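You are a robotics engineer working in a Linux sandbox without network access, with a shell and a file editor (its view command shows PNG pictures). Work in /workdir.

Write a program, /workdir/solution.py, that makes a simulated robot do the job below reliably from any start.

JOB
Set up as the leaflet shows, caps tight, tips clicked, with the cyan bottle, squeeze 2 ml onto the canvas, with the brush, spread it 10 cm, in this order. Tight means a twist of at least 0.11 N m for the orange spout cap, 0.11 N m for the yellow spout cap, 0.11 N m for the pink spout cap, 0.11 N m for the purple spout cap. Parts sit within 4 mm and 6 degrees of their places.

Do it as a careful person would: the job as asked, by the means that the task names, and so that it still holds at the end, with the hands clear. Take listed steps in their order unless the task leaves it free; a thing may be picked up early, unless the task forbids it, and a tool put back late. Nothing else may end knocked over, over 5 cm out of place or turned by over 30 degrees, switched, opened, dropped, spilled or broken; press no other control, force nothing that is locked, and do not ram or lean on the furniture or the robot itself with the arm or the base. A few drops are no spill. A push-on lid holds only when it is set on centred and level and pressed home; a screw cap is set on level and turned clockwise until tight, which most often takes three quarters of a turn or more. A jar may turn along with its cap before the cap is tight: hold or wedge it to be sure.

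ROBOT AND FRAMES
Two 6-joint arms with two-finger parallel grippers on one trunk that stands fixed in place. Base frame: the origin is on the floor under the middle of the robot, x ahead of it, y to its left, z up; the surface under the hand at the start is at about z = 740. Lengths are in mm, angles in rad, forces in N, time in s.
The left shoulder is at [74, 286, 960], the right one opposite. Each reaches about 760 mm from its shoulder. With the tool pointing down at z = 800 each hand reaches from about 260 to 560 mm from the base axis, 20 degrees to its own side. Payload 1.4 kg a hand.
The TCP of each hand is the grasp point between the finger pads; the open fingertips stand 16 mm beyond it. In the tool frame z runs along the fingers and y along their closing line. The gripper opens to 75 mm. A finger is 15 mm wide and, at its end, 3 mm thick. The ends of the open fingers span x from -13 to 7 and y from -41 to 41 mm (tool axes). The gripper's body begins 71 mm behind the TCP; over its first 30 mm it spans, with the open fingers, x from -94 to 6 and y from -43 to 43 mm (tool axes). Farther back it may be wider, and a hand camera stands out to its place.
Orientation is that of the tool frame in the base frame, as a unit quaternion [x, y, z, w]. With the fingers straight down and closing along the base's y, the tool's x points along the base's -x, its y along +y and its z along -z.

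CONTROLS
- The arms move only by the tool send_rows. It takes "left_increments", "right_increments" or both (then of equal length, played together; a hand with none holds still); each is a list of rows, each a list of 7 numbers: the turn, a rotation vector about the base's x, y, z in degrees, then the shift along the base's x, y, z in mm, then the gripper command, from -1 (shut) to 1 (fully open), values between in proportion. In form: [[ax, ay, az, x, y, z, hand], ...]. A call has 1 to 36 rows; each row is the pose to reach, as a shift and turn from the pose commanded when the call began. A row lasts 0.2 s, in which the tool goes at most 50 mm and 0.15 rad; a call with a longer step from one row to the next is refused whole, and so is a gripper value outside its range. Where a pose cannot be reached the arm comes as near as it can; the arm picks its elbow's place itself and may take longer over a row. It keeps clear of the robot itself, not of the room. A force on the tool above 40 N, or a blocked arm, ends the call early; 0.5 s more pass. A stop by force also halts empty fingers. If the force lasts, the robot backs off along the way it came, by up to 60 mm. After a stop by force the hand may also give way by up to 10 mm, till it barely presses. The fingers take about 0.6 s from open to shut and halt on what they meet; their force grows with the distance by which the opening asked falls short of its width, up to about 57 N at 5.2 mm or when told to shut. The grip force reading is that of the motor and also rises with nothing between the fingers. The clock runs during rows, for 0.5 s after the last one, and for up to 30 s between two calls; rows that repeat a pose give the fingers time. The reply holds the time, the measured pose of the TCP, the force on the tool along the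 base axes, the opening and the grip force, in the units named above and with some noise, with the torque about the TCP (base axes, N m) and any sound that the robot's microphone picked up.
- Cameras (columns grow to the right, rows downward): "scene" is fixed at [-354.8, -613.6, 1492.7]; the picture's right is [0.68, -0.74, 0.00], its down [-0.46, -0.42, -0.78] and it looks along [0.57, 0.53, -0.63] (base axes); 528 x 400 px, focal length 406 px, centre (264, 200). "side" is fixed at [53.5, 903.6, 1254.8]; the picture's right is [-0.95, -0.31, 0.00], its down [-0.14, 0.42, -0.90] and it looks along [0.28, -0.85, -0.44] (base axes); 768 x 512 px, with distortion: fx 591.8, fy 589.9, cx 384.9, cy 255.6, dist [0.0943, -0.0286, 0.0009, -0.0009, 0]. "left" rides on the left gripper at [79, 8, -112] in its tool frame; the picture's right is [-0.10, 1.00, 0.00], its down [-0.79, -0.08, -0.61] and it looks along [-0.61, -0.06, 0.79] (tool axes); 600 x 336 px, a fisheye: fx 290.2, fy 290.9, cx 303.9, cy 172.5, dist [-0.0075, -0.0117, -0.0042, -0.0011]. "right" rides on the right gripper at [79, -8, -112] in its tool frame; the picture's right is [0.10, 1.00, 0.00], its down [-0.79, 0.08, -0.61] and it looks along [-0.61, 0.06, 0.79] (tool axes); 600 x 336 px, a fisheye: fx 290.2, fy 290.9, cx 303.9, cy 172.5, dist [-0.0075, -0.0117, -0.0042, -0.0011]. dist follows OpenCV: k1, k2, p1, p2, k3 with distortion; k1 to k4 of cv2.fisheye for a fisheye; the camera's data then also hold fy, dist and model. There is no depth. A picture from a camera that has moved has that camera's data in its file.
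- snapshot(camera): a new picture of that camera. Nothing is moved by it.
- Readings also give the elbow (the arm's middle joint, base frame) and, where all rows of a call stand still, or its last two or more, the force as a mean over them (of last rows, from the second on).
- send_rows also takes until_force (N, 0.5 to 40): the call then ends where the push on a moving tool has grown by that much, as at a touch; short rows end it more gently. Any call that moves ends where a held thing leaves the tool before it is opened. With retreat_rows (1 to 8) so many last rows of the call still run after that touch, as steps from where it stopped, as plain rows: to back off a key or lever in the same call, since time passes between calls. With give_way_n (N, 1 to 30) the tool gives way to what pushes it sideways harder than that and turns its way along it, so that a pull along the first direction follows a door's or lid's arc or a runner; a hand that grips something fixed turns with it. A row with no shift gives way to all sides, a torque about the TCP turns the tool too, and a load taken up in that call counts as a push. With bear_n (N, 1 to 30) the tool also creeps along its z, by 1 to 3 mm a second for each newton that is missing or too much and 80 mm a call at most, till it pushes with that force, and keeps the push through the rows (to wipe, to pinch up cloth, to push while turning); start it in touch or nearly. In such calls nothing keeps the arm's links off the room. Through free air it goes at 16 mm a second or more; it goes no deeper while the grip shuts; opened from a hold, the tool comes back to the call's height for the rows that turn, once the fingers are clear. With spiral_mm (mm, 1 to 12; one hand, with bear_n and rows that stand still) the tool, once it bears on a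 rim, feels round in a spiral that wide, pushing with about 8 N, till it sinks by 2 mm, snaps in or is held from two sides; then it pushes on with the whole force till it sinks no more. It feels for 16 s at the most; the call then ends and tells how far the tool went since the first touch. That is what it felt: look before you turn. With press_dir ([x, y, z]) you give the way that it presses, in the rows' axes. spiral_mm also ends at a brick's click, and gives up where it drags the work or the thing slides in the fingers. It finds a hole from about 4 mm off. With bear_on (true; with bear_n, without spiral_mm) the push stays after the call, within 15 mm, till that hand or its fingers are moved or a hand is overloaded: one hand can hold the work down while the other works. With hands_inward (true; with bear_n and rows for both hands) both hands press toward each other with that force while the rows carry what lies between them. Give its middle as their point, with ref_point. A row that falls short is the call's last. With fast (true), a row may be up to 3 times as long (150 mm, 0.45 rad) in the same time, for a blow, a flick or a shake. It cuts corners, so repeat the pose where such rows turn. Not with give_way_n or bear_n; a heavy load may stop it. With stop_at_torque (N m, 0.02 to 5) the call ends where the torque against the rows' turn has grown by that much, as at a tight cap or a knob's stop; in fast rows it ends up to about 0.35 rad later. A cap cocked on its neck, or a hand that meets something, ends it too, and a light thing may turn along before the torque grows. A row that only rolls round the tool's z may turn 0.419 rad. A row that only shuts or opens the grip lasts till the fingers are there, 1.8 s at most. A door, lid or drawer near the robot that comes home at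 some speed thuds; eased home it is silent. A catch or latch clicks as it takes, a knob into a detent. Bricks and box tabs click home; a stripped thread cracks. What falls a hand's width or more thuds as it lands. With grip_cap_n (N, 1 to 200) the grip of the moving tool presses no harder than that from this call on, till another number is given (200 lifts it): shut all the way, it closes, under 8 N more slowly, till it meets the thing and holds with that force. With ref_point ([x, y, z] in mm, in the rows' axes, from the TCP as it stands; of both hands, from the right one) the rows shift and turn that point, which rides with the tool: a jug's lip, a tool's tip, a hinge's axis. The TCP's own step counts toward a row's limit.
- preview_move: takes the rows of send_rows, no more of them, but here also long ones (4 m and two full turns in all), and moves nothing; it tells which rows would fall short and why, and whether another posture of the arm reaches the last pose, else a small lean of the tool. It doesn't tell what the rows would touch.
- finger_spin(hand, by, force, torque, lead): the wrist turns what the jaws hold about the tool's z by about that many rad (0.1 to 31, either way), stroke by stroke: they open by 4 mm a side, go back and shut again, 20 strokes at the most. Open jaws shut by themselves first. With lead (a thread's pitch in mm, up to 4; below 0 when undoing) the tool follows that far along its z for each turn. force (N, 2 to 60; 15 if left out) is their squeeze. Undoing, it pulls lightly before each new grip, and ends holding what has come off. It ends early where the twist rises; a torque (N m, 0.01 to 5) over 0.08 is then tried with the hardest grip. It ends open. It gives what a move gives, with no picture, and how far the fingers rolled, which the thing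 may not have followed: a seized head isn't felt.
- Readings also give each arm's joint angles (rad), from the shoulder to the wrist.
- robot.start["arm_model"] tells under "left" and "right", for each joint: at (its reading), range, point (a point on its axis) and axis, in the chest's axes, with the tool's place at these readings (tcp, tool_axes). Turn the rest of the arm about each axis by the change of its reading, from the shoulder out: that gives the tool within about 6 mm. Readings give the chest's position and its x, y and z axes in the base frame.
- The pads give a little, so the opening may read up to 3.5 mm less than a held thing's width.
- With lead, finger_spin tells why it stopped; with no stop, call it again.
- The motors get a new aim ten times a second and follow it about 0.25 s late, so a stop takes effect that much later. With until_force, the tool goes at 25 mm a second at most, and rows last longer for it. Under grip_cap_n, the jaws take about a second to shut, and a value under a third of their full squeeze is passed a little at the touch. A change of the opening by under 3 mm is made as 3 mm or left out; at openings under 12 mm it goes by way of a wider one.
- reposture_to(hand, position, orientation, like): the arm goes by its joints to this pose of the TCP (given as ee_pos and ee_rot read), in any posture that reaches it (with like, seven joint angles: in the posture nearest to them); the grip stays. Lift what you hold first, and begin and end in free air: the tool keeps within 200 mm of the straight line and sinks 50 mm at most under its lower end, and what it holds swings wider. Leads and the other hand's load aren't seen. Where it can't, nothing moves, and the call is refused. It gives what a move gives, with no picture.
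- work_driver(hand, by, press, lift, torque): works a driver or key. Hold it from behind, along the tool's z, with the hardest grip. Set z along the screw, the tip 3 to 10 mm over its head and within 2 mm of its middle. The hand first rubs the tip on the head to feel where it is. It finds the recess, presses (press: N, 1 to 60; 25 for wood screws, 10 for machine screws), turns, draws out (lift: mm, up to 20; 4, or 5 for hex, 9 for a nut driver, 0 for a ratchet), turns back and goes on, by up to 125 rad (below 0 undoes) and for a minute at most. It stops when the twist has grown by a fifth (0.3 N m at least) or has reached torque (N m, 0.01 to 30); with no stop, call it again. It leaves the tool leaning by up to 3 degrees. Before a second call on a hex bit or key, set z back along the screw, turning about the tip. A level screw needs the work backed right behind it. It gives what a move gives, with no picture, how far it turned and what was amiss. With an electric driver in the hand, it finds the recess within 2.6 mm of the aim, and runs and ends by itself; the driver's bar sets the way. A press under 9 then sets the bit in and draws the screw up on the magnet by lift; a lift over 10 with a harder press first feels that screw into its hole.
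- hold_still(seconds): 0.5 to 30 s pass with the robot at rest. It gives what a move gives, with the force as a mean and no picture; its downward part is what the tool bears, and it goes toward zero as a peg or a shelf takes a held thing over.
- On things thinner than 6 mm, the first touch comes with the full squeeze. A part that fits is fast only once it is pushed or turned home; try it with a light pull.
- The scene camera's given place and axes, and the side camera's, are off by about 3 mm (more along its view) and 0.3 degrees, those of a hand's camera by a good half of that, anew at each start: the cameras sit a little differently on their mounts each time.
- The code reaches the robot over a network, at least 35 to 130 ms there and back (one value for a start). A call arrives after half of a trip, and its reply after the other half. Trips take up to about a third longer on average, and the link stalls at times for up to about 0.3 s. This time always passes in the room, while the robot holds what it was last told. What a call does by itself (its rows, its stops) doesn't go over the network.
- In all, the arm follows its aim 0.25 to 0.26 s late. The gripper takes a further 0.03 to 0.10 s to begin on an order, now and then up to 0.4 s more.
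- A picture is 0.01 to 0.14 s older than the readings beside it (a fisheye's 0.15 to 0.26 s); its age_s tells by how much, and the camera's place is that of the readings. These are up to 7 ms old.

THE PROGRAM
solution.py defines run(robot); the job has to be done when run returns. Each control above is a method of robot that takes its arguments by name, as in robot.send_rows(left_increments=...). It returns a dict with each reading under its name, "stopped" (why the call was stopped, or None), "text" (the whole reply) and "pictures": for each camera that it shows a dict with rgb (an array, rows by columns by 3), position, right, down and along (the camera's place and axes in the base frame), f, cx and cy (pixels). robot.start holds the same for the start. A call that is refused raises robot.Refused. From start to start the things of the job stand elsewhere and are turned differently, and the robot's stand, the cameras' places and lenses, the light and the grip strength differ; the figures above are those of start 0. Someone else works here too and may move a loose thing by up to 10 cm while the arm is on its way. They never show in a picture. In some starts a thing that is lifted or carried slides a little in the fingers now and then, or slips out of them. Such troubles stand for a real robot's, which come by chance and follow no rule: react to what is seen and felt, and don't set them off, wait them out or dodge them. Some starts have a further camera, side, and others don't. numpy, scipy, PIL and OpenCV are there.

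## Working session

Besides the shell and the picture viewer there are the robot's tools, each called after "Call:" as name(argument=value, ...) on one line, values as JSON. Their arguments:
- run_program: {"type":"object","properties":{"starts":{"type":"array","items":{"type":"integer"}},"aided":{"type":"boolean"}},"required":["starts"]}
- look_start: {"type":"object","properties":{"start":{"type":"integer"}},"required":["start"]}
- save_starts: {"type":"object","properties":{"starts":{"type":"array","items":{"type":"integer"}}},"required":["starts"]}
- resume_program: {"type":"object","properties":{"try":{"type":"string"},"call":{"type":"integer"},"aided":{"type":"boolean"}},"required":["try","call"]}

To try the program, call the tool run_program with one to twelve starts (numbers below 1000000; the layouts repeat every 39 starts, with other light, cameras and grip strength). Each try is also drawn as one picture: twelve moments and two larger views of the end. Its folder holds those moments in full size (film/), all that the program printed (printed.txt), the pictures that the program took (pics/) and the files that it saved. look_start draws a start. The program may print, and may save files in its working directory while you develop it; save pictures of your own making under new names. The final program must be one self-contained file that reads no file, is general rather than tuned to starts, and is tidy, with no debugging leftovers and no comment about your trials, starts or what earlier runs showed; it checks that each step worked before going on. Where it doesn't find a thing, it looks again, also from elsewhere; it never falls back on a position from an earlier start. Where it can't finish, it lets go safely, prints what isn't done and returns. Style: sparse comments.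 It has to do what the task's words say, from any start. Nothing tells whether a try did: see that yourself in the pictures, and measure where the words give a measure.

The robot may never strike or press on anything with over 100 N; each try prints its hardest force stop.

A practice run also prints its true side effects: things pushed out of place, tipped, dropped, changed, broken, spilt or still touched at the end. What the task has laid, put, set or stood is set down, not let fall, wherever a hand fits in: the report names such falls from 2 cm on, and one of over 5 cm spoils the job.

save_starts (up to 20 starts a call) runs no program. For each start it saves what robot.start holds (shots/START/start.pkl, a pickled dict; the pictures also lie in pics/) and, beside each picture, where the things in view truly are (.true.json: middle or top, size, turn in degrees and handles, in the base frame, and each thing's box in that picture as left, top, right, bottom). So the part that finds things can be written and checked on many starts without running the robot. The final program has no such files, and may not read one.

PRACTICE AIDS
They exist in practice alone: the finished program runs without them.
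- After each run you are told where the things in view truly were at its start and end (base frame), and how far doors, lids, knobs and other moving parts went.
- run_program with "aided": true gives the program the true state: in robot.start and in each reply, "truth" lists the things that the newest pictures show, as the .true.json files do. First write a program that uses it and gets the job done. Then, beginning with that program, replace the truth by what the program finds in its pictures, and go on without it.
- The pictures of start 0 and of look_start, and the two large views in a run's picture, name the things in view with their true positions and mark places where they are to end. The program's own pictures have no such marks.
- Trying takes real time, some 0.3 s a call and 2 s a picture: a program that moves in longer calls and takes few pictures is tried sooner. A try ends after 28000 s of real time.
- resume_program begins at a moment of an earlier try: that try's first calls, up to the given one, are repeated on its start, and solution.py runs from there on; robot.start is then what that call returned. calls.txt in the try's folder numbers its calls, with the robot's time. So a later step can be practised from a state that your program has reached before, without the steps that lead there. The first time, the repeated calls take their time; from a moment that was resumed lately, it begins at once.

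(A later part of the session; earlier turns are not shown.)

```bash
cd /workdir/w; ls -la . src; wc -l src/*.py; cat src/a_base.py
```

```text
.:
total 402972
drwxr-xr-x 3 agent agent      4096 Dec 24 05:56 .
drwxr-xr-x 7 agent agent      4096 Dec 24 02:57 ..
-rw-r--r-- 1 agent agent   1388517 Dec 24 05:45 a.png
-rw-r--r-- 1 agent agent   1782295 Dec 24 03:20 b.png
-rw-r--r-- 1 agent agent      8297 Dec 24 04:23 ba.py
-rw-r--r-- 1 agent agent       600 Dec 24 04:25 ba_P.npy
-rw-r--r-- 1 agent agent       449 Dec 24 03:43 build.py
-rw-r--r-- 1 agent agent   1080609 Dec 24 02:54 c.png
-rw-r--r-- 1 agent agent       700 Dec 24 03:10 colors.py
-rw-r--r-- 1 agent agent       395 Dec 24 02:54 crop.py
-rw-r--r-- 1 agent agent   1024639 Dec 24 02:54 d.png
-rw-r--r-- 1 agent agent      6409 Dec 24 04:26 dev.py
-rw-r--r-- 1 agent agent      4431 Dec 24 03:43 devhooks.py
-rw-r--r-- 1 agent agent   1054593 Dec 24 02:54 e.png
-rw-r--r-- 1 agent agent       324 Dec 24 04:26 ed.py
-rw-r--r-- 1 agent agent      2479 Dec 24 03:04 errfit.py
-rw-r--r-- 1 agent agent       614 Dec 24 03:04 errs.py
-rw-r--r-- 1 agent agent       892 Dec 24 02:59 exp1.py
-rw-r--r-- 1 agent agent      1291 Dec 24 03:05 exp2.py
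-rw-r--r-- 1 agent agent      1994 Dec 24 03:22 exp3.py
-rw-r--r-- 1 agent agent 200998516 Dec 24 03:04 fit1.pkl
-rw-r--r-- 1 agent agent     75056 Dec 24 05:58 full.py
-rw-r--r-- 1 agent agent      1628 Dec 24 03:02 geo.py
-rw-r--r-- 1 agent agent        71 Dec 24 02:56 kin.py
-rw-r--r-- 1 agent agent     52258 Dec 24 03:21 lag.pkl
-rw-r--r-- 1 agent agent      3387 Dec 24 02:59 lib0.py
-rw-r--r-- 1 agent agent       753 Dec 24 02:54 mont.py
drwxr-xr-x 2 agent agent      4096 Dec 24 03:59 src
-rw-r--r-- 1 agent agent  62985938 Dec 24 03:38 startviews.pkl
-rw-r--r-- 1 agent agent       157 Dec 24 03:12 t1.py
-rw-r--r-- 1 agent agent      1265 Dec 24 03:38 t10.py
-rw-r--r-- 1 agent agent       982 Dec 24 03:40 t11.py
-rw-r--r-- 1 agent agent      1396 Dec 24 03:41 t12.py
-rw-r--r-- 1 agent agent       211 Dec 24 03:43 t13.py
-rw-r--r-- 1 agent agent       827 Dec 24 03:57 t14.py
-rw-r--r-- 1 agent agent       791 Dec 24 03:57 t15.py
-rw-r--r-- 1 agent agent       877 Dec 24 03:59 t16.py
-rw-r--r-- 1 agent agent      1912 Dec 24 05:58 t17.py
-rw-r--r-- 1 agent agent       222 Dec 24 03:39 t2.py
-rw-r--r-- 1 agent agent      1316 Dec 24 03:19 t3.py
-rw-r--r-- 1 agent agent      1300 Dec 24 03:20 t4.py
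-rw-r--r-- 1 agent agent      1741 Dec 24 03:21 t5.py
-rw-r--r-- 1 agent agent       983 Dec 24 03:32 t6.py
-rw-r--r-- 1 agent agent       485 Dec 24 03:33 t7.py
-rw-r--r-- 1 agent agent       570 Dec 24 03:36 t8.py
-rw-r--r-- 1 agent agent       523 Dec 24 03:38 t9.py
-rw-r--r-- 1 agent agent      6895 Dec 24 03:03 trayfit.py
-rw-r--r-- 1 agent agent       672 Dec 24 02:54 truth.py
-rw-r--r-- 1 agent agent 141958476 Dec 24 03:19 v005.pkl
-rw-r--r-- 1 agent agent       145 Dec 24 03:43 x1.py
-rw-r--r-- 1 agent agent       409 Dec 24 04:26 x2.py
-rw-r--r-- 1 agent agent      1146 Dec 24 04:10 x3.py
-rw-r--r-- 1 agent agent      1478 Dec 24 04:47 x4.py
-rw-r--r-- 1 agent agent      1779 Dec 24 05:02 x5.py
-rw-r--r-- 1 agent agent      1657 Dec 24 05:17 x6.py
-rw-r--r-- 1 agent agent      2349 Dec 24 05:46 x7.py
-rw-r--r-- 1 agent agent       584 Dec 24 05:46 xc.py

src:
total 88
drwxr-xr-x 2 agent agent  4096 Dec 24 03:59 .
drwxr-xr-x 3 agent agent  4096 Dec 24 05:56 ..
-rw-r--r-- 1 agent agent 10274 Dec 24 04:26 a_base.py
-rw-r--r-- 1 agent agent 13654 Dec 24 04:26 b_view.py
-rw-r--r-- 1 agent agent 14719 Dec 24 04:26 c_things.py
-rw-r--r-- 1 agent agent  7524 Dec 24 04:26 d_arm.py
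-rw-r--r-- 1 agent agent 15231 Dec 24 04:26 e_world.py
-rw-r--r-- 1 agent agent  9223 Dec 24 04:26 f_hands.py
  236 src/a_base.py
  254 src/b_view.py
  262 src/c_things.py
  142 src/d_arm.py
  285 src/e_world.py
  184 src/f_hands.py
 1363 total
"""Sets up the pour kit as its leaflet shows, squeezes cyan paint onto the canvas and brushes it out.

Lengths are in mm and angles in rad; poses are 4 x 4 matrices in the robot's base frame.
"""
import cv2
import numpy as np
from scipy import ndimage
from scipy.spatial import ConvexHull
from scipy.spatial.distance import cdist
from scipy.spatial.transform import Rotation

cv2.setNumThreads(1)
DEG = np.pi / 180

# The kit. Places on the tray are given from the middle of its four frames, x toward the rack.
TABLE = 740.0
MAT = TABLE + 13.7
RACK_TOP = MAT + 23.6
FRAMES = [(42.0, -105.0), (42.0, 105.0), (-42.0, -105.0), (-42.0, 105.0)]
HOLES = [(129.8, y) for y in (136.0, 68.0, 0.0, -68.0, -136.0)]
COLOURS = ["orange", "yellow", "pink", "purple"]


class Failed(Exception):
    """A step did not work; the message says how."""


# ---------------------------------------------------------------- geometry

def shift(x, y=0.0, z=0.0):
    x, y, z = np.broadcast_arrays(x, y, z)
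    pose = np.tile(np.eye(4), x.shape + (1, 1))
    pose[..., 0, 3], pose[..., 1, 3], pose[..., 2, 3] = x, y, z
    return pose


def turn(axis, angle):
    i, j = {"x": (1, 2), "y": (2, 0), "z": (0, 1)}[axis]
    pose = np.tile(np.eye(4), np.shape(angle) + (1, 1))
    pose[..., i, i] = pose[..., j, j] = np.cos(angle)
    pose[..., j, i], pose[..., i, j] = np.sin(angle), -np.sin(angle)
    return pose


def rigid(position, rotation):
    pose = shift(*np.moveaxis(np.asarray(position, float), -1, 0))
    pose[..., :3, :3] = rotation
    return pose


def inverse(pose):
    back = np.swapaxes(pose[..., :3, :3], -1, -2)
    return rigid(-(back @ pose[..., :3, 3:])[..., 0], back)


def apply(pose, points):
    return np.asarray(points, float) @ np.swapaxes(pose[..., :3, :3], -1, -2) + pose[..., None, :3, 3]


def nudged(pose, step):
    """Shifts a pose by step[:3] and turns it about its own origin by step[3:], both in the outer axes."""
    step = np.asarray(step, float)
    spin = Rotation.from_rotvec(step[..., 3:].reshape(-1, 3)).as_matrix().reshape(step.shape[:-1] + (3, 3))
    return rigid(pose[..., :3, 3] + step[..., :3], spin @ pose[..., :3, :3])


def difference(a, b):
    """The step that takes pose b to pose a."""
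    spin = a[..., :3, :3] @ np.swapaxes(b[..., :3, :3], -1, -2)
    vector = Rotation.from_matrix(spin.reshape(-1, 3, 3)).as_rotvec().reshape(spin.shape[:-1])
    return np.concatenate([a[..., :3, 3] - b[..., :3, 3], vector], -1)


def norm(vector):
    return np.linalg.norm(vector, axis=-1)


def wrap(angle, period=2 * np.pi):
    return (angle + period / 2) % period - period / 2


def heading(pose):
    return np.arctan2(pose[..., 1, 0], pose[..., 0, 0])


def lean(pose):
    return np.arccos(np.clip(pose[..., 2, 2], -1, 1))


def spread(shifts, turns):
    """A covariance for a pose step."""
    return np.diag(np.r_[np.broadcast_to(shifts, 3), np.broadcast_to(turns, 3) * DEG] ** 2)


def grid(*axes):
    return np.stack([a.ravel() for a in np.meshgrid(*axes, indexing="ij")], -1).astype(float)


def hand_pose(position, azimuth, tilt):
    """The fingers close level and point toward the azimuth, tilted up from straight down."""
    position = np.moveaxis(np.asarray(position, float), -1, 0)
    return shift(*position) @ turn("z", azimuth) @ turn("y", np.pi - np.asarray(tilt))


# ---------------------------------------------------------------- the arms' geometry and its errors

JOINT_LOW = np.array([-1.3, -1.45, 0.5, -1.5, -1.45, -2.02])
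JOINT_HIGH = np.array([1.3, 1.98, 2.98, 1.5, 1.45, 2.02])
FLANGE = turn("y", np.pi / 2) @ shift(44.0, 0.0, 166.3)
UPPER_ARM, FOREARM, FOREARM_BEND = 264.0, np.hypot(245.0, 60.0), np.arctan2(60.0, 245.0)
FEET = {"left": shift(60.0, 300.0, 960.0), "right": shift(60.0, -300.0, 960.0)}
MOUNTS = {"left": rigid((78.8, 7.8, -111.9), Rotation.from_quat((-0.21724, -0.23975, 0.70098, 0.63558)).as_matrix()),
          "right": rigid((78.8, -7.8, -113.6), Rotation.from_quat((-0.23938, -0.21736, 0.6357, 0.70095)).as_matrix())}


def links(q):
    """Frames of shoulder, elbow, wrist pitch, wrist yaw and tool, from the arm's foot."""
    shoulder = turn("z", q[..., 0]) @ shift(20.0)
    elbow = shoulder @ turn("y", q[..., 1]) @ shift(0.0, 0.0, UPPER_ARM)
    pitch = elbow @ turn("y", q[..., 2] - np.pi / 2) @ shift(245.0, 0.0, 60.0)
    yaw = pitch @ turn("y", q[..., 3]) @ shift(74.0)
    return shoulder, elbow, pitch, yaw, yaw @ turn("z", q[..., 4]) @ turn("x", q[..., 5]) @ FLANGE


def solve_joints(pose):
    """Joint angles for a tool pose given from the arm's foot; an arm that is too short comes out stretched."""
    wrist = pose @ inverse(FLANGE)
    x, y, z = np.moveaxis(wrist[..., :3, 3], -1, 0)
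    azimuth = np.arctan2(y, x)
    m = turn("z", -azimuth) @ wrist
    pitch = np.arctan2(-m[..., 2, 0], m[..., 0, 0])
    out, up = np.hypot(x, y) - 20.0 - 74.0 * np.cos(pitch), z + 74.0 * np.sin(pitch)
    bend = np.arccos(np.clip((out ** 2 + up ** 2 - UPPER_ARM ** 2 - FOREARM ** 2) / (2 * UPPER_ARM * FOREARM), -1, 1))
    shoulder = np.arctan2(out, up) - np.arctan2(FOREARM * np.sin(bend), UPPER_ARM + FOREARM * np.cos(bend))
    elbow = bend + FOREARM_BEND
    return np.stack([azimuth, shoulder, elbow, wrap(pitch + np.pi / 2 - shoulder - elbow),
                     np.arcsin(np.clip(m[..., 1, 0], -1, 1)), np.arctan2(-m[..., 1, 2], m[..., 1, 1])], -1)


def joint_room(q):
    """How far the joints are from their stops; a nearly straight elbow counts by the tilt of the hand it allows."""
    stretch = (511.6 - 516.0 * np.cos((q[..., 2] - FOREARM_BEND) / 2)) / 240
    return np.minimum(np.minimum(q - JOINT_LOW, JOINT_HIGH - q).min(-1), stretch)


def gravity_load(q):
    """Rough torque of the arm's own weight on each joint, in N m."""
    shoulder, elbow, pitch, yaw, tool = links(q)
    at = [frame[..., :3, 3] for frame in (shoulder, elbow, pitch, yaw)]
    hand = (tool @ shift(-39.0, 0.0, -86.0))[..., :3, 3]
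    masses = [(1.4, (at[0] + at[1]) / 2), (1.0, (at[1] + at[2]) / 2), (0.9, at[3]), (0.7, hand)]
    axes = [shoulder[..., :3, 1]] * 3 + [yaw[..., :3, 2], tool[..., :3, 2]]
    load = [np.zeros(q.shape[:-1])]
    for k, axis in enumerate(axes):
        j = min(k, 3)
        moment = sum(mass * (place - at[j]) for mass, place in masses[j:])
        load.append(9.81e-3 * (moment[..., 0] * axis[..., 1] - moment[..., 1] * axis[..., 0]))
    return np.stack(load, -1)


class Calibration:
    """A Kalman filter for where the hands and the tray truly are, fed by pictures of the tray.

    Each arm has its joints' offsets, sag under load and play, a shift of its foot and a step of its camera.
    The tray's place and heading come last.
    """
    GUESS = np.r_[np.zeros(6), np.array([0, 0.05, 0.05, 0.3, 0.2, 0.1, 0.09, 0, 0, 0, 0, 0.05]) * DEG, np.zeros(9)]
    DOUBT = np.r_[np.array([1.5, 1.5, 2, 2.5, 2, 3, 0.001, 0.05, 0.08, 0.2, 0.2, 0.2]) * DEG, np.full(6, 0.04 * DEG),
                  np.full(3, 8.0), np.full(3, 1.2), np.full(3, 0.15 * DEG)]
    JITTER = np.array([0.07, 0.05, 0.06, 0.1, 0.1, 0.12]) * DEG
    SCALE = np.r_[DOUBT, DOUBT, 70.0, 90.0, 3 * DEG]

    def __init__(self):
        self.x = np.r_[self.GUESS, self.GUESS, 450.0, 50.0, 0.0]
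        self.covariance = np.diag(self.SCALE ** 2)

    def part(self, side, x=None):
        x = self.x if x is None else x
        return x[..., :27] if side == "left" else x[..., 27:54]

    def tray(self, x=None):
        x = self.x if x is None else x
        return shift(x[..., -3], x[..., -2]) @ turn("z", x[..., -1])

    def mount(self, side, x=None):
        return nudged(MOUNTS[side], self.part(side, x)[..., 21:])

    def foot(self, side, x=None):
        return shift(*np.moveaxis(self.part(side, x)[..., 18:21], -1, 0)) @ FEET[side]

    def joint_error(self, side, q, drift, x=None):
        part = self.part(side, x)
        return part[..., :6] + part[..., 6:12] * gravity_load(q) - part[..., 12:18] * drift

    def tool(self, side, q, drift=0.0, trim=0.0, x=None):
        return self.foot(side, x) @ links(q + self.joint_error(side, q, drift, x) + trim)[-1]

    def motors(self, side, pose, drift=0.0, trim=0.0):
        true = solve_joints(inverse(self.foot(side)) @ pose)
        return true - self.joint_error(side, true - self.part(side)[:6], drift) - trim

    def camera(self, side, q, drift, x):
        """The camera's pose against the tray at x, its derivatives by the state, and its jitter."""
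        x = x + np.vstack([np.zeros(len(x)), np.diag(self.SCALE * 1e-4)])
        poses = self.tray() @ inverse(self.tray(x)) @ self.tool(side, q, drift, x=x) @ self.mount(side, x)
        slope = (difference(poses[1:], poses[0]) / (self.SCALE[:, None] * 1e-4)).T
        joints = self.part(side, slope)[:, :6]
        return poses[0], slope, joints @ np.diag(self.JITTER ** 2) @ joints.T + spread(0.3, 0.04)

    def expect(self, side, q, drift):
        pose, slope, jitter = self.camera(side, q, drift, self.x)
        return pose, slope @ self.covariance @ slope.T + jitter

    def loosen_tray(self, slide, twist):
        self.covariance[-3:, -3:] += np.diag([slide, slide, twist * DEG]) ** 2

    def learn(self, side, q, drift, pose, information, pull):
        """Takes in a sighting: a cost with gradient `pull` and curvature `information` at a camera pose.

        Gives the camera's pose against the updated tray.
        """
        x = self.x
        for _ in range(3):
            expected, slope, jitter = self.camera(side, q, drift, x)
            soften = np.linalg.inv(np.eye(6) + information @ (slope @ self.covariance @ slope.T + jitter))
            gain = self.covariance @ slope.T @ soften
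            x = self.x - gain @ (information @ (difference(expected, pose) + slope @ (self.x - x)) + pull)
        covariance = self.covariance - gain @ information @ slope @ self.covariance
        pose = self.tray(x) @ inverse(self.tray()) @ pose
        self.x, self.covariance = x, (covariance + covariance.T) / 2
        return pose

    def trim(self, side, q, drift, pose):
        """The joints' passing error that explains a measured camera pose."""
        expected, slope, jitter = self.camera(side, q, drift, self.x)
        return self.JITTER ** 2 * (self.part(side, slope)[:, :6].T @ np.linalg.solve(jitter, difference(pose, expected)))
```

```bash
cd /workdir/w; cat src/b_view.py src/c_things.py
```

```text
# ---------------------------------------------------------------- pictures

# Hue, its tolerance, and the least vividness.
PAINTS = {"orange": (21, 12, 0.43), "yellow": (49, 12, 0.43), "pink": (331, 22, 0.21), "purple": (268, 20, 0.28),
          "sky": (213, 9, 0.29), "teal": (213, 19, 0.17), "marble": (300, 0, 0)}


def finger_hulls(gap):
    """Convex pieces of the fingers and of their rail, in the tool frame."""
    tip = [(5.5, 0, 16.5), (5.5, 3, 16.5), (-6, 0, 14), (-6, 3, 14)]
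    knee = [(5.5, 0, -11), (5.5, 7.5, -11), (-26, 0, -11), (-26, 5, -11)]
    root = [(5.5, 0, -69), (5.5, 26, -48), (5.5, 26, -69), (-48, 0, -46), (-60, 0, -69), (-60, 26, -69)]
    pieces = [(np.array(piece, float) + (0, gap / 2, 0)) * (1, side, 1)
              for piece in (tip + knee, knee + root) for side in (1, -1)]
    return pieces + [grid((-40, 6), (-44, 44), (-59, -100))]


class View:
    """One picture with its lens, its pose and a mask of the pixels that show the room."""

    def __init__(self, picture, pose=None, doubt=None):
        self.rgb = np.asarray(picture["rgb"])[..., :3]
        self.focal = np.array([picture["f"], picture.get("fy") or picture["f"]], float)
        self.centre = np.array([picture["cx"], picture["cy"]], float)
        self.fisheye = picture.get("model") == "fisheye"
        self.dist = np.zeros(5) if picture.get("dist") is None else np.asarray(picture["dist"], float)
        self.pose = self.stated_pose(picture) if pose is None else pose
        self.doubt = spread(4.0, 0.4) if doubt is None else doubt
        self.clear = np.ones(self.rgb.shape[:2], np.uint8)
        if self.fisheye:
            self.clear = cv2.circle(self.clear * 0, tuple(map(int, self.centre)), int(1.03 * self.focal[0]), 1, -1)
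        self.white = np.percentile(self.rgb[self.clear > 0], 75, axis=0).astype(np.float32) + 1
        self.cache = {}

    @staticmethod
    def stated_pose(picture):
        axes = np.array([picture["right"], picture["down"], picture["along"]], float).T
        return rigid(picture["position"], Rotation.from_matrix(axes).as_matrix())

    @property
    def eye(self):
        return self.pose[:3, 3]

    def project(self, points, pose=None):
        x, y, z = np.moveaxis(apply(inverse(self.pose if pose is None else pose), points), -1, 0)
        k = self.dist
        if self.fisheye:
            radius = np.hypot(x, y) + 1e-9
            angle = np.arctan2(radius, z)
            a2 = np.minimum(angle, 1.2) ** 2
            scale = angle * (1 + a2 * (k[0] + a2 * (k[1] + a2 * (k[2] + a2 * k[3])))) / radius
            u, v = x * scale, y * scale
        else:
            u, v = x / np.maximum(z, 1.0), y / np.maximum(z, 1.0)
            r2 = np.minimum(u * u + v * v, 1.5)
            scale = 1 + r2 * (k[0] + r2 * (k[1] + r2 * k[4]))
            u, v = (u * scale + 2 * k[2] * u * v + k[3] * (r2 + 2 * u * u),
                    v * scale + 2 * k[3] * u * v + k[2] * (r2 + 2 * v * v))
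        return np.stack([u, v], -1) * self.focal + self.centre

    def on_level(self, pixels, z):
        """Where the pixels' rays meet the level z."""
        flat = (np.asarray(pixels, float) - self.centre) / self.focal
        seen = norm(flat)[..., None] + 1e-9
        true, k = seen, self.dist
        for _ in range(6):
            t2 = np.minimum(true, 1.2) ** 2
            true = seen / (1 + t2 * (k[0] + t2 * (k[1] + t2 * (k[2] + t2 * k[3] if self.fisheye else k[4]))))
        angle = true if self.fisheye else np.arctan(true)
        rays = np.concatenate([flat / seen * np.sin(angle), np.cos(angle)], -1) @ self.pose[:3, :3].T
        reach = (z - self.eye[2]) / np.minimum(rays[..., 2:], -1e-3)
        return self.eye + rays * reach

    @staticmethod
    def sample(image, pixels, smooth=True):
        flat = np.clip(pixels, -9e3, 9e3).astype(np.float32).reshape(-1, pixels.shape[-2], 2)
        values = cv2.remap(image, flat[..., 0], flat[..., 1], cv2.INTER_LINEAR if smooth else cv2.INTER_NEAREST)
        return values.reshape(pixels.shape[:-1] + image.shape[2:])

    def sees(self, points):
        return self.sample(self.clear, self.project(points), False) > 0

    def silhouette(self, hulls, grow=0, pose=None):
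        mask = np.zeros_like(self.clear)
        for hull in hulls:
            pixels = np.clip(self.project(hull, pose), -2e3, 2e3)
            cv2.fillConvexPoly(mask, cv2.convexHull(np.round(pixels * 8).astype(np.int32)), 1, shift=3)
        return cv2.dilate(mask, np.ones((2 * grow + 1,) * 2, np.uint8)) if grow else mask

    def balance(self, points):
        """Takes the white balance from points on the bare table; tells whether enough of them were in view."""
        colours = self.sample(self.rgb, self.project(points), False)[self.sees(points)].astype(float)
        colours = colours[(colours.min(1) > 60) & (np.ptp(colours, axis=1) < 0.4 * colours.max(1)) & (colours[:, 0] > 0.95 * colours[:, 2])]
        if len(colours) < 40:
            return False
        unclipped = colours[colours.max(1) < 248]
        logs = np.log(unclipped if len(unclipped) > 15 else colours)
        self.white = (np.exp(np.median(logs - logs[:, 1:2], 0)) * np.median(colours[:, 1])).astype(np.float32)
        self.cache = {}
        return True

    def layer(self, name):
        """Derived images: 'colour' (the table is 1), 'light', 'blue', 'hue', 'vivid', or where a paint shows."""
        if name not in self.cache:
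            if name == "colour":
                value = cv2.GaussianBlur(self.rgb.astype(np.float32), (0, 0), 0.6) / self.white
            elif name == "light":
                value = self.layer("colour").mean(2)
            elif name == "blue":
                colour = self.layer("colour") + 0.06
                value = np.log(colour[..., 2] / colour[..., 0])
            elif name == "hue":
                value = cv2.cvtColor(self.layer("colour"), cv2.COLOR_RGB2HSV)[..., 0]
            elif name == "vivid":
                colour = self.layer("colour")
                value = np.ptp(colour, axis=2) / (colour.max(2) + 0.08)
            elif name == "marble":
                value = cv2.GaussianBlur(self.tint(name), (0, 0), 1.0) / (self.layer("light") + 0.3)
                value = cv2.morphologyEx(np.clip((value - 0.01) / 0.025, 0, 1), cv2.MORPH_CLOSE, np.ones((7, 7), np.uint8))
            elif name == "hollow":
                light = self.layer("light") + 0.05
                shade = np.log(cv2.morphologyEx(light, cv2.MORPH_CLOSE, np.ones((81, 81), np.uint8)) / light)
                value = np.clip(shade / 0.7, 0, 1) * np.clip((0.2 - self.layer("vivid")) / 0.08, 0, 1)
            else:
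                hue, width, vivid = PAINTS[name]
                near = np.clip((width - np.abs(wrap(self.layer("hue") - hue, 360))) / 6 + 0.5, 0, 1)
                value = near * np.clip((self.layer("vivid") - vivid) / 0.12 + 0.5, 0, 1)
            self.cache[name] = value.astype(np.float32)
        return self.cache[name]

    def tint(self, paint):
        """A linear measure of a paint, whose edges stay in place under blur."""
        if paint == "hollow":
            return -0.5 * self.layer("light")
        weights = np.cos((PAINTS[paint][0] - np.array([0, 120, 240])) * DEG) / 1.5
        return self.layer("colour") @ weights.astype(np.float32)

    def profiles(self, image, pixels, normals, reach):
        """Samples across edges at every half pixel; also tells which samples are clear."""
        steps = np.arange(-reach, reach + 0.1, 0.5)
        line = pixels[:, None] + steps[:, None] * normals[:, None]
        return steps, self.sample(image, line), self.sample(self.clear, line, False) > 0


def peaks(score, steps):
    """The place and height of each row's maximum, and whether it is a true peak."""
    rows = np.arange(len(score))
    best = score[:, 1:-1].argmax(1) + 1
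    a, b, c = score[rows, best - 1], score[rows, best], score[rows, best + 1]
    place = steps[best] + np.clip(0.25 * (a - c) / np.minimum(a - 2 * b + c, -1e-9), -0.5, 0.5)
    return place, b, (b >= a) & (b >= c)


def robust(residual, scale):
    return 1 / (1 + (residual / scale) ** 2)


# ---------------------------------------------------------------- the tray as a landmark

def tray_lines():
    """Points on the tray's lines, the way across each line, and its kind: frame, mat's edge, hole, rack's back."""
    rows = []
    for x, y in FRAMES:
        for side, along in grid((1, -1), np.linspace(-16, 16, 5)):
            rows += [(x + side * 25.2, y + along, MAT + 2.6, 1, 0, 0), (x + along, y + side * 25.2, MAT + 2.6, 0, 1, 0)]
    rows += [(-77.25, y, MAT, 1, 0, 1) for y in np.linspace(-150, 150, 24)]
    rows += [(x, side * 165.7, MAT, 0, -side, 1) for x, side in grid(np.linspace(-65, 70, 12), (1, -1))]
    for x, y in HOLES:
        for angle in np.arange(20) * np.pi / 10:
            c, s = np.cos(angle), np.sin(angle)
            rows.append((x + 23.1 * c, y + 23.1 * s, RACK_TOP, c, s, 2))
    rows += [(167.3, y, RACK_TOP, 1, 0, 3) for y in np.linspace(-160, 160, 24)]
    rows += [(x, side * 175.55, RACK_TOP, 0, side, 3) for x, side in grid(np.linspace(103, 158, 6), (1, -1))]
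    rows = np.array(rows)
    return rows[:, :3], np.c_[rows[:, 3:5], np.zeros(len(rows))], rows[:, 5].astype(int)


TRAY_POINTS, TRAY_ACROSS, TRAY_KINDS = tray_lines()
BARE_TABLE = np.vstack([grid(np.arange(-150, 280, 15), np.arange(-600, -200, 15), [TABLE]),
                        grid(np.arange(-170, 0, 15), np.arange(190, 480, 15), [TABLE]),
                        grid(np.arange(-180, -100, 15), np.arange(-200, 190, 15), [TABLE])])


def tray_match(view, tray, cameras, hidden):
    """How much the picture looks like the tray from each of the camera poses."""
    if "tray" not in view.cache:
        light, blue = view.layer("light"), view.layer("blue")
        dark = cv2.morphologyEx(light, cv2.MORPH_CLOSE, np.ones((25, 25), np.uint8)) - light
        view.cache["tray"] = [cv2.GaussianBlur(image * view.clear * (1 - hidden), (0, 0), 1.5)
                              for image in (dark, np.clip(blue, -0.3, 0.25))]
    dark, blue = view.cache["tray"]
    terms = [(dark, TRAY_POINTS[TRAY_KINDS == 0][::3], 3.0), (dark, np.c_[HOLES, np.full(5, RACK_TOP)], 0.7),
             (blue, grid(np.linspace(-68, 68, 5), np.linspace(-155, 155, 9), [MAT]), 1.5),
             (blue, grid((101, 160), np.linspace(-165, 165, 14), [RACK_TOP]), -1.0)]
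    return sum(weight * view.sample(image, view.project(apply(tray, points), cameras)).mean(-1)
               for image, points, weight in terms)


def search(score, covariance, count=800, rounds=8):
    """Cross-entropy search for the step with the best score."""
    rng = np.random.default_rng(0)
    mean, scale = np.zeros(len(covariance)), covariance * 2.0
    precision = np.linalg.inv(covariance)
    for _ in range(rounds):
        steps = rng.multivariate_normal(mean, scale, count)
        value = score(steps) - 0.004 * ((steps @ precision) * steps).sum(1)
        best = steps[np.argsort(-value)[:count // 8]]
        mean, scale = best.mean(0), 0.3 * scale + 0.7 * np.cov(best.T)
    return mean


def tray_edges(view, pose, tray, reach, hidden):
    points, across = apply(tray, TRAY_POINTS), TRAY_ACROSS @ tray[:3, :3].T
    pixels = view.project(points, pose)
    along = view.project(points + np.cross(across, (0, 0, 1)), pose) - pixels
    normals = along[:, ::-1] * (1, -1) / (norm(along)[:, None] + 1e-9)
    width = (normals * (view.project(points + across, pose) - pixels)).sum(1)
    normals *= np.sign(width)[:, None]
    steps, light, clear = view.profiles(view.layer("light"), pixels, normals, reach + 3)
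    blue = view.profiles(view.layer("blue"), pixels, normals, reach + 3)[1]
    ridge = np.clip(6 * np.abs(width), 3.0, 8.0).mean()
    kinds = TRAY_KINDS[:, None]
    score = np.select([kinds == 0, kinds == 2], [ndimage.gaussian_filter1d(light, ridge, order=2) * ridge ** 2,
                                                 ndimage.gaussian_filter1d(light, 1.5, order=1) * 2],
                      ndimage.gaussian_filter1d(blue, 1.5, order=1) * 2)
    offset, height, good = peaks(score[:, 5:-5], steps[5:-5])
    offset -= np.array([0.0, 0.31, -0.22, -0.22])[TRAY_KINDS]
    visible = clear.all(1) & (np.abs(width) > 0.15)
    if hidden is not None:
        visible &= view.sample(hidden, pixels, False) == 0
    good &= visible & (height > 0.025)
    return points[good], (pixels + offset[:, None] * normals)[good], normals[good], visible.sum()


def fit_camera(view, tray, start=None, hidden=None, reaches=(5, 3, 2)):
    """Refines a view's pose on the tray's lines. Gives pose, information, pull and the share of lines that fit."""
    pose = view.pose if start is None else start
    precision = np.linalg.inv(view.doubt)
    probes = np.diag([0.01] * 3 + [1e-4] * 3)
    for reach in reaches:
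        points, pixels, normals, visible = tray_edges(view, pose, tray, reach, hidden)
        if visible < 30:
            return None
        for _ in range(3):
            poses = nudged(pose, np.vstack([np.zeros(6), probes]))
            residuals = ((view.project(points, poses) - pixels) * normals).sum(-1)
            residual, slope = residuals[0], (residuals[1:] - residuals[0]).T / probes.diagonal()
            weight = robust(residual, 0.22 * reach) / 0.7 ** 2
            information, pull = slope.T @ (slope * weight[:, None]), slope.T @ (weight * residual)
            step = -np.linalg.solve(information + precision, pull + precision @ difference(pose, view.pose))
            pose, pull = nudged(pose, step), pull + information @ step
    return pose, information, pull, (np.abs(residual) < 0.6).sum() / visible


# ---------------------------------------------------------------- things

class Piece:
    """A convex body. Its paint names the layer that shows its outline; an inlay is a mark on another piece."""

    def __init__(self, points, paint=None, inlay=False):
        self.points, self.paint, self.inlay = np.asarray(points, float), paint, inlay
        self.planes = np.unique(ConvexHull(self.points).equations.round(5), axis=0)


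def drum(low, low_radius, high, high_radius, paint=None, inlay=False):
    angle = np.arange(24) * np.pi / 12
    rings = [np.c_[r * np.cos(angle), r * np.sin(angle), np.full(24, z)] for z, r in ((low, low_radius), (high, high_radius))]
    return Piece(np.vstack(rings), paint, inlay)


def block(xs, ys, zs, paint=None):
    return Piece(grid(*(np.linspace(a, b, 2 + int(abs(b - a) // 40)) for a, b in (xs, ys)), zs), paint)


def oval_bar(sections, paint):
    angle = np.arange(12) * np.pi / 6
    return Piece(np.vstack([np.c_[np.full(12, x), wide * np.cos(angle), 7.5 + thick * np.sin(angle)]
                            for x, wide, thick in sections]), paint)


def pieces_of(kind, paint):
    """A thing's origin is under its middle; that of the brush is under its neck, with x toward the bristles."""
    if kind == "riser":
        body = Piece(np.vstack([grid((-h, h), (-h, h), [z]) for h, z in ((21.75, 5.7), (17.1, 55), (17.05, 59.2), (16, 60))]), paint)
        foot = np.vstack([grid((h - 9.4, h), (h - 9.4, h), [z]) for h, z in ((22.3, 0.9), (21.75, 5.7))])
        return [body] + [Piece(foot * (x, y, 1), paint) for x, y in grid((1, -1), (1, -1))]
    if kind == "bottle":
        return [drum(2.1, 21.9, 81.2, 21.9, paint), drum(81.2, 21.9, 90.8, 14.4, paint), drum(90.8, 14.4, 94.4, 14.2, paint),
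                drum(94.4, 11.8, 110, 11.8), drum(109.5, 9.3, 110, 9.3, paint, True)]
    if kind == "cap":
        return [drum(0.2, 16, 15.3, 16, paint), drum(15.3, 7.6, 29, 6.2, paint), drum(29, 4.5, 40, 2, paint)]
    if kind == "tip":
        return [drum(0.2, 6.2, 15.5, 6.4, paint), drum(15.5, 6.4, 18.5, 4.3, paint)]
    if kind == "cup":
        return [drum(0, 20, 59.5, 25), drum(59.3, 23.5, 59.9, 23.5, paint, True)]
    if kind == "squeeze bottle":
        return [drum(0, 21, 84, 21, paint), drum(84, 21, 110, 19), drum(110, 16, 128, 16), drum(128, 4.5, 158, 2)]
    if kind == "canvas":
        return [block((-63.1, 63.1), (-126.6, 126.6), (-0.5, 17.6), paint)]
    if kind == "brush":
        return [oval_bar([(-88, 4, 3), (-84, 8.5, 5), (-74, 11, 6), (-55, 12.2, 6.5), (-35, 11.2, 6.3), (0, 8.2, 5.5)], paint),
                oval_bar([(0, 8.2, 5.5), (34, 18.5, 6.5)], paint), oval_bar([(34, 20, 7.5), (70, 20, 7.5)], "yellow"),
                block((70, 122), (-19.5, 19.5), (2, 13))]
    if kind == "stand":
        return [block((-50, 50), (-70, 70), (0, 50))]
    return [block((-87, 167), (-175, 175), (TABLE, MAT)), block((95, 167), (-175, 175), (MAT, RACK_TOP))]


class Thing:
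    """A part of the kit. It rides on its carrier (the tray, a hand or another thing), if it has one."""

    def __init__(self, name, kind, paint=None, pieces=None):
        self.name, self.kind, self.paint = name, kind, paint
        self.pieces = pieces or pieces_of(kind, paint)
        self.points = np.vstack([piece.points for piece in self.pieces])
        self.middle = (self.points.min(0) + self.points.max(0)) / 2
        self.radius = norm(self.points - self.middle).max()
        self.carrier, self.local, self.doubt = None, None, None
        self.fold = {"riser": 4, "canvas": 1, "brush": 1}.get(kind, 36)
        self.convincing = 0.3 if kind == "cup" else 0.45
        self.lost = True

    @property
    def pose(self):
        return self.local if self.carrier is None or self.local is None else self.carrier.pose @ self.local

    def put(self, pose, carrier=None):
        self.carrier, self.local = carrier, pose if carrier is None else inverse(carrier.pose) @ pose

    def rides_on(self, other):
        return self.carrier is other or isinstance(self.carrier, Thing) and self.carrier.rides_on(other)

    def hulls(self):
        return [apply(self.pose, piece.points) for piece in self.pieces]

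    def balls(self):
        """Rows of centre and radius that roughly fill the thing."""
        low, high = self.points.min(0), self.points.max(0)
        counts = (high - low) // 44 * 2 + 1 + 2 * (np.arange(3) == 2)
        centres = low + (grid(*map(np.arange, counts)) + 0.5) / counts * (high - low)
        return np.c_[centres, np.maximum(-self.distance(centres, np.eye(4)), 0) + 6]

    def distance(self, points, pose=None):
        """How far points lie outside the thing; too little near its corners, and only rough when far."""
        local = apply(inverse(self.pose if pose is None else pose), points)
        distance = norm(local - np.clip(local, self.points.min(0), self.points.max(0)))
        near = distance < 60
        inside = np.min([(local[near] @ piece.planes[:, :3].T + piece.planes[:, 3]).max(-1) for piece in self.pieces], 0)
        distance[near] = np.where(distance[near] > 0, np.maximum(inside, distance[near]), inside)
        return distance


def pierces(piece, eye, targets, grow, beyond):
    """Whether the rays from the eye to the targets (and on past them, with `beyond`) pass through a piece."""
    height = piece.planes[:, :3] @ eye + piece.planes[:, 3] - grow
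    rate = (targets - eye) @ piece.planes[:, :3].T + 1e-12
    enter = np.where(rate < 0, -height / rate, 0.0).max(1)
    return (enter < np.where(rate > 0, -height / rate, np.inf).min(1)) & ((enter < 1) | beyond)


def outline(view, thing, pose, others=(), spacing=2.5):
    """Visible stretches of a thing's painted outline: (paint, points, outward normals, depth of paint) for each."""
    eye = apply(inverse(pose), view.eye)[0]
    distance = norm(thing.middle - eye)
    ahead = (thing.middle - eye) / distance
    across = np.linalg.svd(ahead[None])[2][1:]
    pixel = distance / view.focal[0]
    near = []
    for other in others:
        there = inverse(other.pose) @ pose
        offset = apply(inverse(there), other.middle)[0] - eye
        if other is not thing and norm(np.cross(offset, ahead)) < other.radius + thing.radius * max(offset @ ahead / distance, 1):
            near += [(piece, there, piece.paint) for piece in other.pieces if not piece.inlay]
    stretches = []
    for piece in thing.pieces:
        depth = (piece.points - eye) @ ahead
        if piece.paint is None or depth.min() < 10 or piece.inlay and eye[2] - piece.points[0, 2] < 0.3 * distance:
            continue
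        flat = ((piece.points - eye) @ across.T / depth[:, None] * distance).astype(np.float32)
        order = cv2.convexHull(flat, returnPoints=False)[:, 0]
        corners, loop = piece.points[np.r_[order, order[0]]], flat[np.r_[order, order[0]]]
        length = np.r_[0, np.cumsum(norm(np.diff(loop, axis=0)))]
        count = int(np.clip(length[-1] / pixel / spacing, 10, 80))
        at = (np.arange(count) + 0.5) / count * length[-1]
        points = np.stack([np.interp(at, length, c) for c in corners.T], 1)
        normals = np.cross(np.diff(corners, axis=0)[np.searchsorted(length, at) - 1], points - eye)
        normals *= np.sign((normals * (points - piece.points.mean(0))).sum(1))[:, None] / (norm(normals)[:, None] + 1e-9)
        outside = points + normals * pixel * 1.5
        shown = view.sees(apply(pose, outside)) & view.sees(apply(pose, points - normals * pixel * 1.5))
        for other in thing.pieces:
            if other is not piece and not other.inlay and not piece.inlay:
                shown &= ~pierces(other, eye, outside, 0.0, True)
        for other, there, paint in near:
            shown &= ~pierces(other, apply(there, eye)[0], apply(there, points + (eye - points) * 4 / distance),
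                              0.5 * pixel, paint == piece.paint)
        if shown.any():
            width = 2 * cv2.contourArea(loop) / length[-1]
            stretches.append((piece.paint, points[shown], normals[shown], np.clip(0.35 * width, 1.5 * pixel, 12 * pixel)))
    return stretches


def contrast(view, stretches, poses):
    """The summed step of paint across an outline at each pose, and the number of its points."""
    total, count = np.zeros(poses.shape[:-2]), 0
    for paint, points, normals, depth in stretches:
        pairs = view.project(apply(poses, np.vstack([points - normals * depth, points + normals * depth * 0.8])))
        inner, outer = np.split(view.sample(view.layer(paint), pairs), 2, -1)
        total, count = total + (inner - outer).sum(-1), count + len(points)
    return total, count


def likeness(thing, pose, views, others):
    """How well the pictures show a thing at a pose (up to 1), and on how many outline points that rests."""
    scores = np.array([contrast(view, outline(view, thing, pose, others), pose) for view in views], float)
    return scores[:, 0].sum() / max(scores[:, 1].sum(), 1), scores[:, 1].sum()


def thing_edges(view, thing, pose, others, reach):
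    found = []
    for paint, points, normals, _ in outline(view, thing, pose, others):
        pixels = view.project(apply(pose, points))
        outward = view.project(apply(pose, points + normals)) - pixels
        outward /= norm(outward)[:, None] + 1e-9
        steps, share, clear = view.profiles(view.layer(paint), pixels, outward, reach + 2.5)
        if reach > 2.5 and paint != "hollow":
            offset, height, good = peaks(-ndimage.gaussian_filter1d(share, 2.0, order=1)[:, 4:-4], steps[4:-4])
            good &= height > 0.06
        else:
            tint = view.profiles(view.tint(paint), pixels, outward, reach + 2.5)[1]
            offset, height, good = peaks(-ndimage.gaussian_filter1d(tint, 1.5, order=1)[:, 4:-4], steps[4:-4])
            good &= (share[:, :6].max(1) - share[:, -4:].min(1) > (0.1 if paint == "hollow" else 0.45))
        good &= clear[np.arange(len(good)), np.searchsorted(steps, offset + 1.5)]
        found.append(np.c_[points, pixels + (offset[:, None] + 0.35) * outward, outward][good])
    return np.vstack(found + [np.zeros((0, 7))])


def fit_thing(thing, guess, doubt, views, others, start=None, reaches=(6, 3, 2)):
    """Refines a pose on the outlines in the views; gives the pose and its covariance."""
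    pose, prior = guess if start is None else start, np.linalg.inv(doubt)
    probes = np.diag([0.01] * 3 + [1e-4] * 3)
    curvature = prior
    for reach in reaches:
        sightings = [(view, thing_edges(view, thing, pose, others, reach)) for view in views]
        for _ in range(3):
            curvature, pull = prior, prior @ difference(pose, guess)
            poses = nudged(pose, np.vstack([np.zeros(6), probes]))
            for view, edges in sightings:
                if len(edges) < 6:
                    continue
                residuals = ((view.project(apply(poses, edges[:, :3])) - edges[:, 3:5]) * edges[:, 5:]).sum(-1)
                # The seventh unknown is the outline's growth by blur and shading.
                slope = np.c_[(residuals[1:] - residuals[0]).T / probes.diagonal(), np.ones(len(edges))]
                weighted = slope.T * robust(residuals[0], 0.35 * reach) / 0.7 ** 2
                lever = np.eye(6)
                lever[:3, 3:] = np.cross(pose[:3, 3] - view.eye, np.eye(3))
                slack = np.diag([0.0] * 6 + [0.35 ** 2])
                slack[:6, :6] = lever @ view.doubt @ lever.T
                weighted = np.linalg.solve(np.eye(7) + weighted @ slope @ slack, weighted)[:6]
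                curvature, pull = curvature + weighted @ slope[:, :6], pull + weighted @ residuals[0]
            pose = nudged(pose, -np.linalg.solve(curvature, pull))
    return pose, np.linalg.inv(curvature)


def resting(thing, slide):
    """The doubt of a thing that stands on a known level."""
    return spread((slide, slide, 0.3), (0.05, 0.05, 0.01 if thing.fold > 4 else 2 * slide))


HEADINGS = {"riser": np.arange(0, 90, 15), "canvas": np.arange(-30, 31, 6), "brush": np.arange(0, 360, 10)}


def candidates(thing, view, level, others):
    """Places where a blob of the thing's paint might be the thing, as (place, radius of doubt)."""
    mask = (view.layer(thing.paint) > 0.6) & (view.clear > 0)
    mask &= view.silhouette([hull for other in others if other is not thing
                             and (other.paint == thing.paint or other.kind not in ("riser", "bottle", "cap", "tip"))
                             for hull in other.hulls()], 2) == 0
    mask = cv2.morphologyEx(mask.astype(np.uint8), cv2.MORPH_OPEN, np.ones((2, 2), np.uint8))
    painted = np.vstack([piece.points for piece in thing.pieces if piece.paint == thing.paint])
    _, _, stats, centres = cv2.connectedComponentsWithStats(mask)
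    for area, centre in zip(stats[1:, 4], centres[1:]):
        place = view.on_level(centre, level + (painted[:, 2].min() + painted[:, 2].max()) / 2)
        if area >= 10 and norm(place - view.eye) < 900:
            pixels = view.project(painted + (place[0], place[1], level))
            ratio = area / max(cv2.contourArea(cv2.convexHull(pixels.astype(np.float32))), 1.0)
            if 0.2 < ratio < 3.5:
                yield place, 5 + thing.radius * (0.5 if 0.6 < ratio < 1.3 else 0.9)


def find(thing, views, level, others, allowed):
    """The best sighting of a thing that stands on a level, as (likeness, pose, covariance); None if there is none."""
    best, tried, steps = None, [], grid(*[np.linspace(-1, 1, 15)] * 2)
    for view in views:
        for place, radius in candidates(thing, view, level, others):
            if not allowed(place) or any(norm(place[:2] - old) < 0.5 * thing.radius for old in tried):
                continue
            options = []
            for angle in HEADINGS.get(thing.kind, [0]):
                pose = shift(place[0], place[1], level) @ turn("z", angle * DEG)
                poses = shift(*(steps * radius).T) @ pose
                total, count = contrast(view, outline(view, thing, pose, others, 5.0), poses)
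                options.append((total.max() / (count + 3), poses[total.argmax()]))
            score, pose = max(options, key=lambda option: option[0])
            if score < 0.25:
                continue
            pose = fit_thing(thing, pose, resting(thing, 10.0), [view], others, reaches=(8, 4))[0]
            pose, covariance = fit_thing(thing, pose, resting(thing, 10.0), views, others)
            score, count = likeness(thing, pose, views, others)
            if score > 0.3:
                tried.append(pose[:2, 3])
            score *= count / (count + 5)
            if allowed(pose[:3, 3]) and (best is None or score > best[0]):
                best = score, pose, covariance
    return best
```

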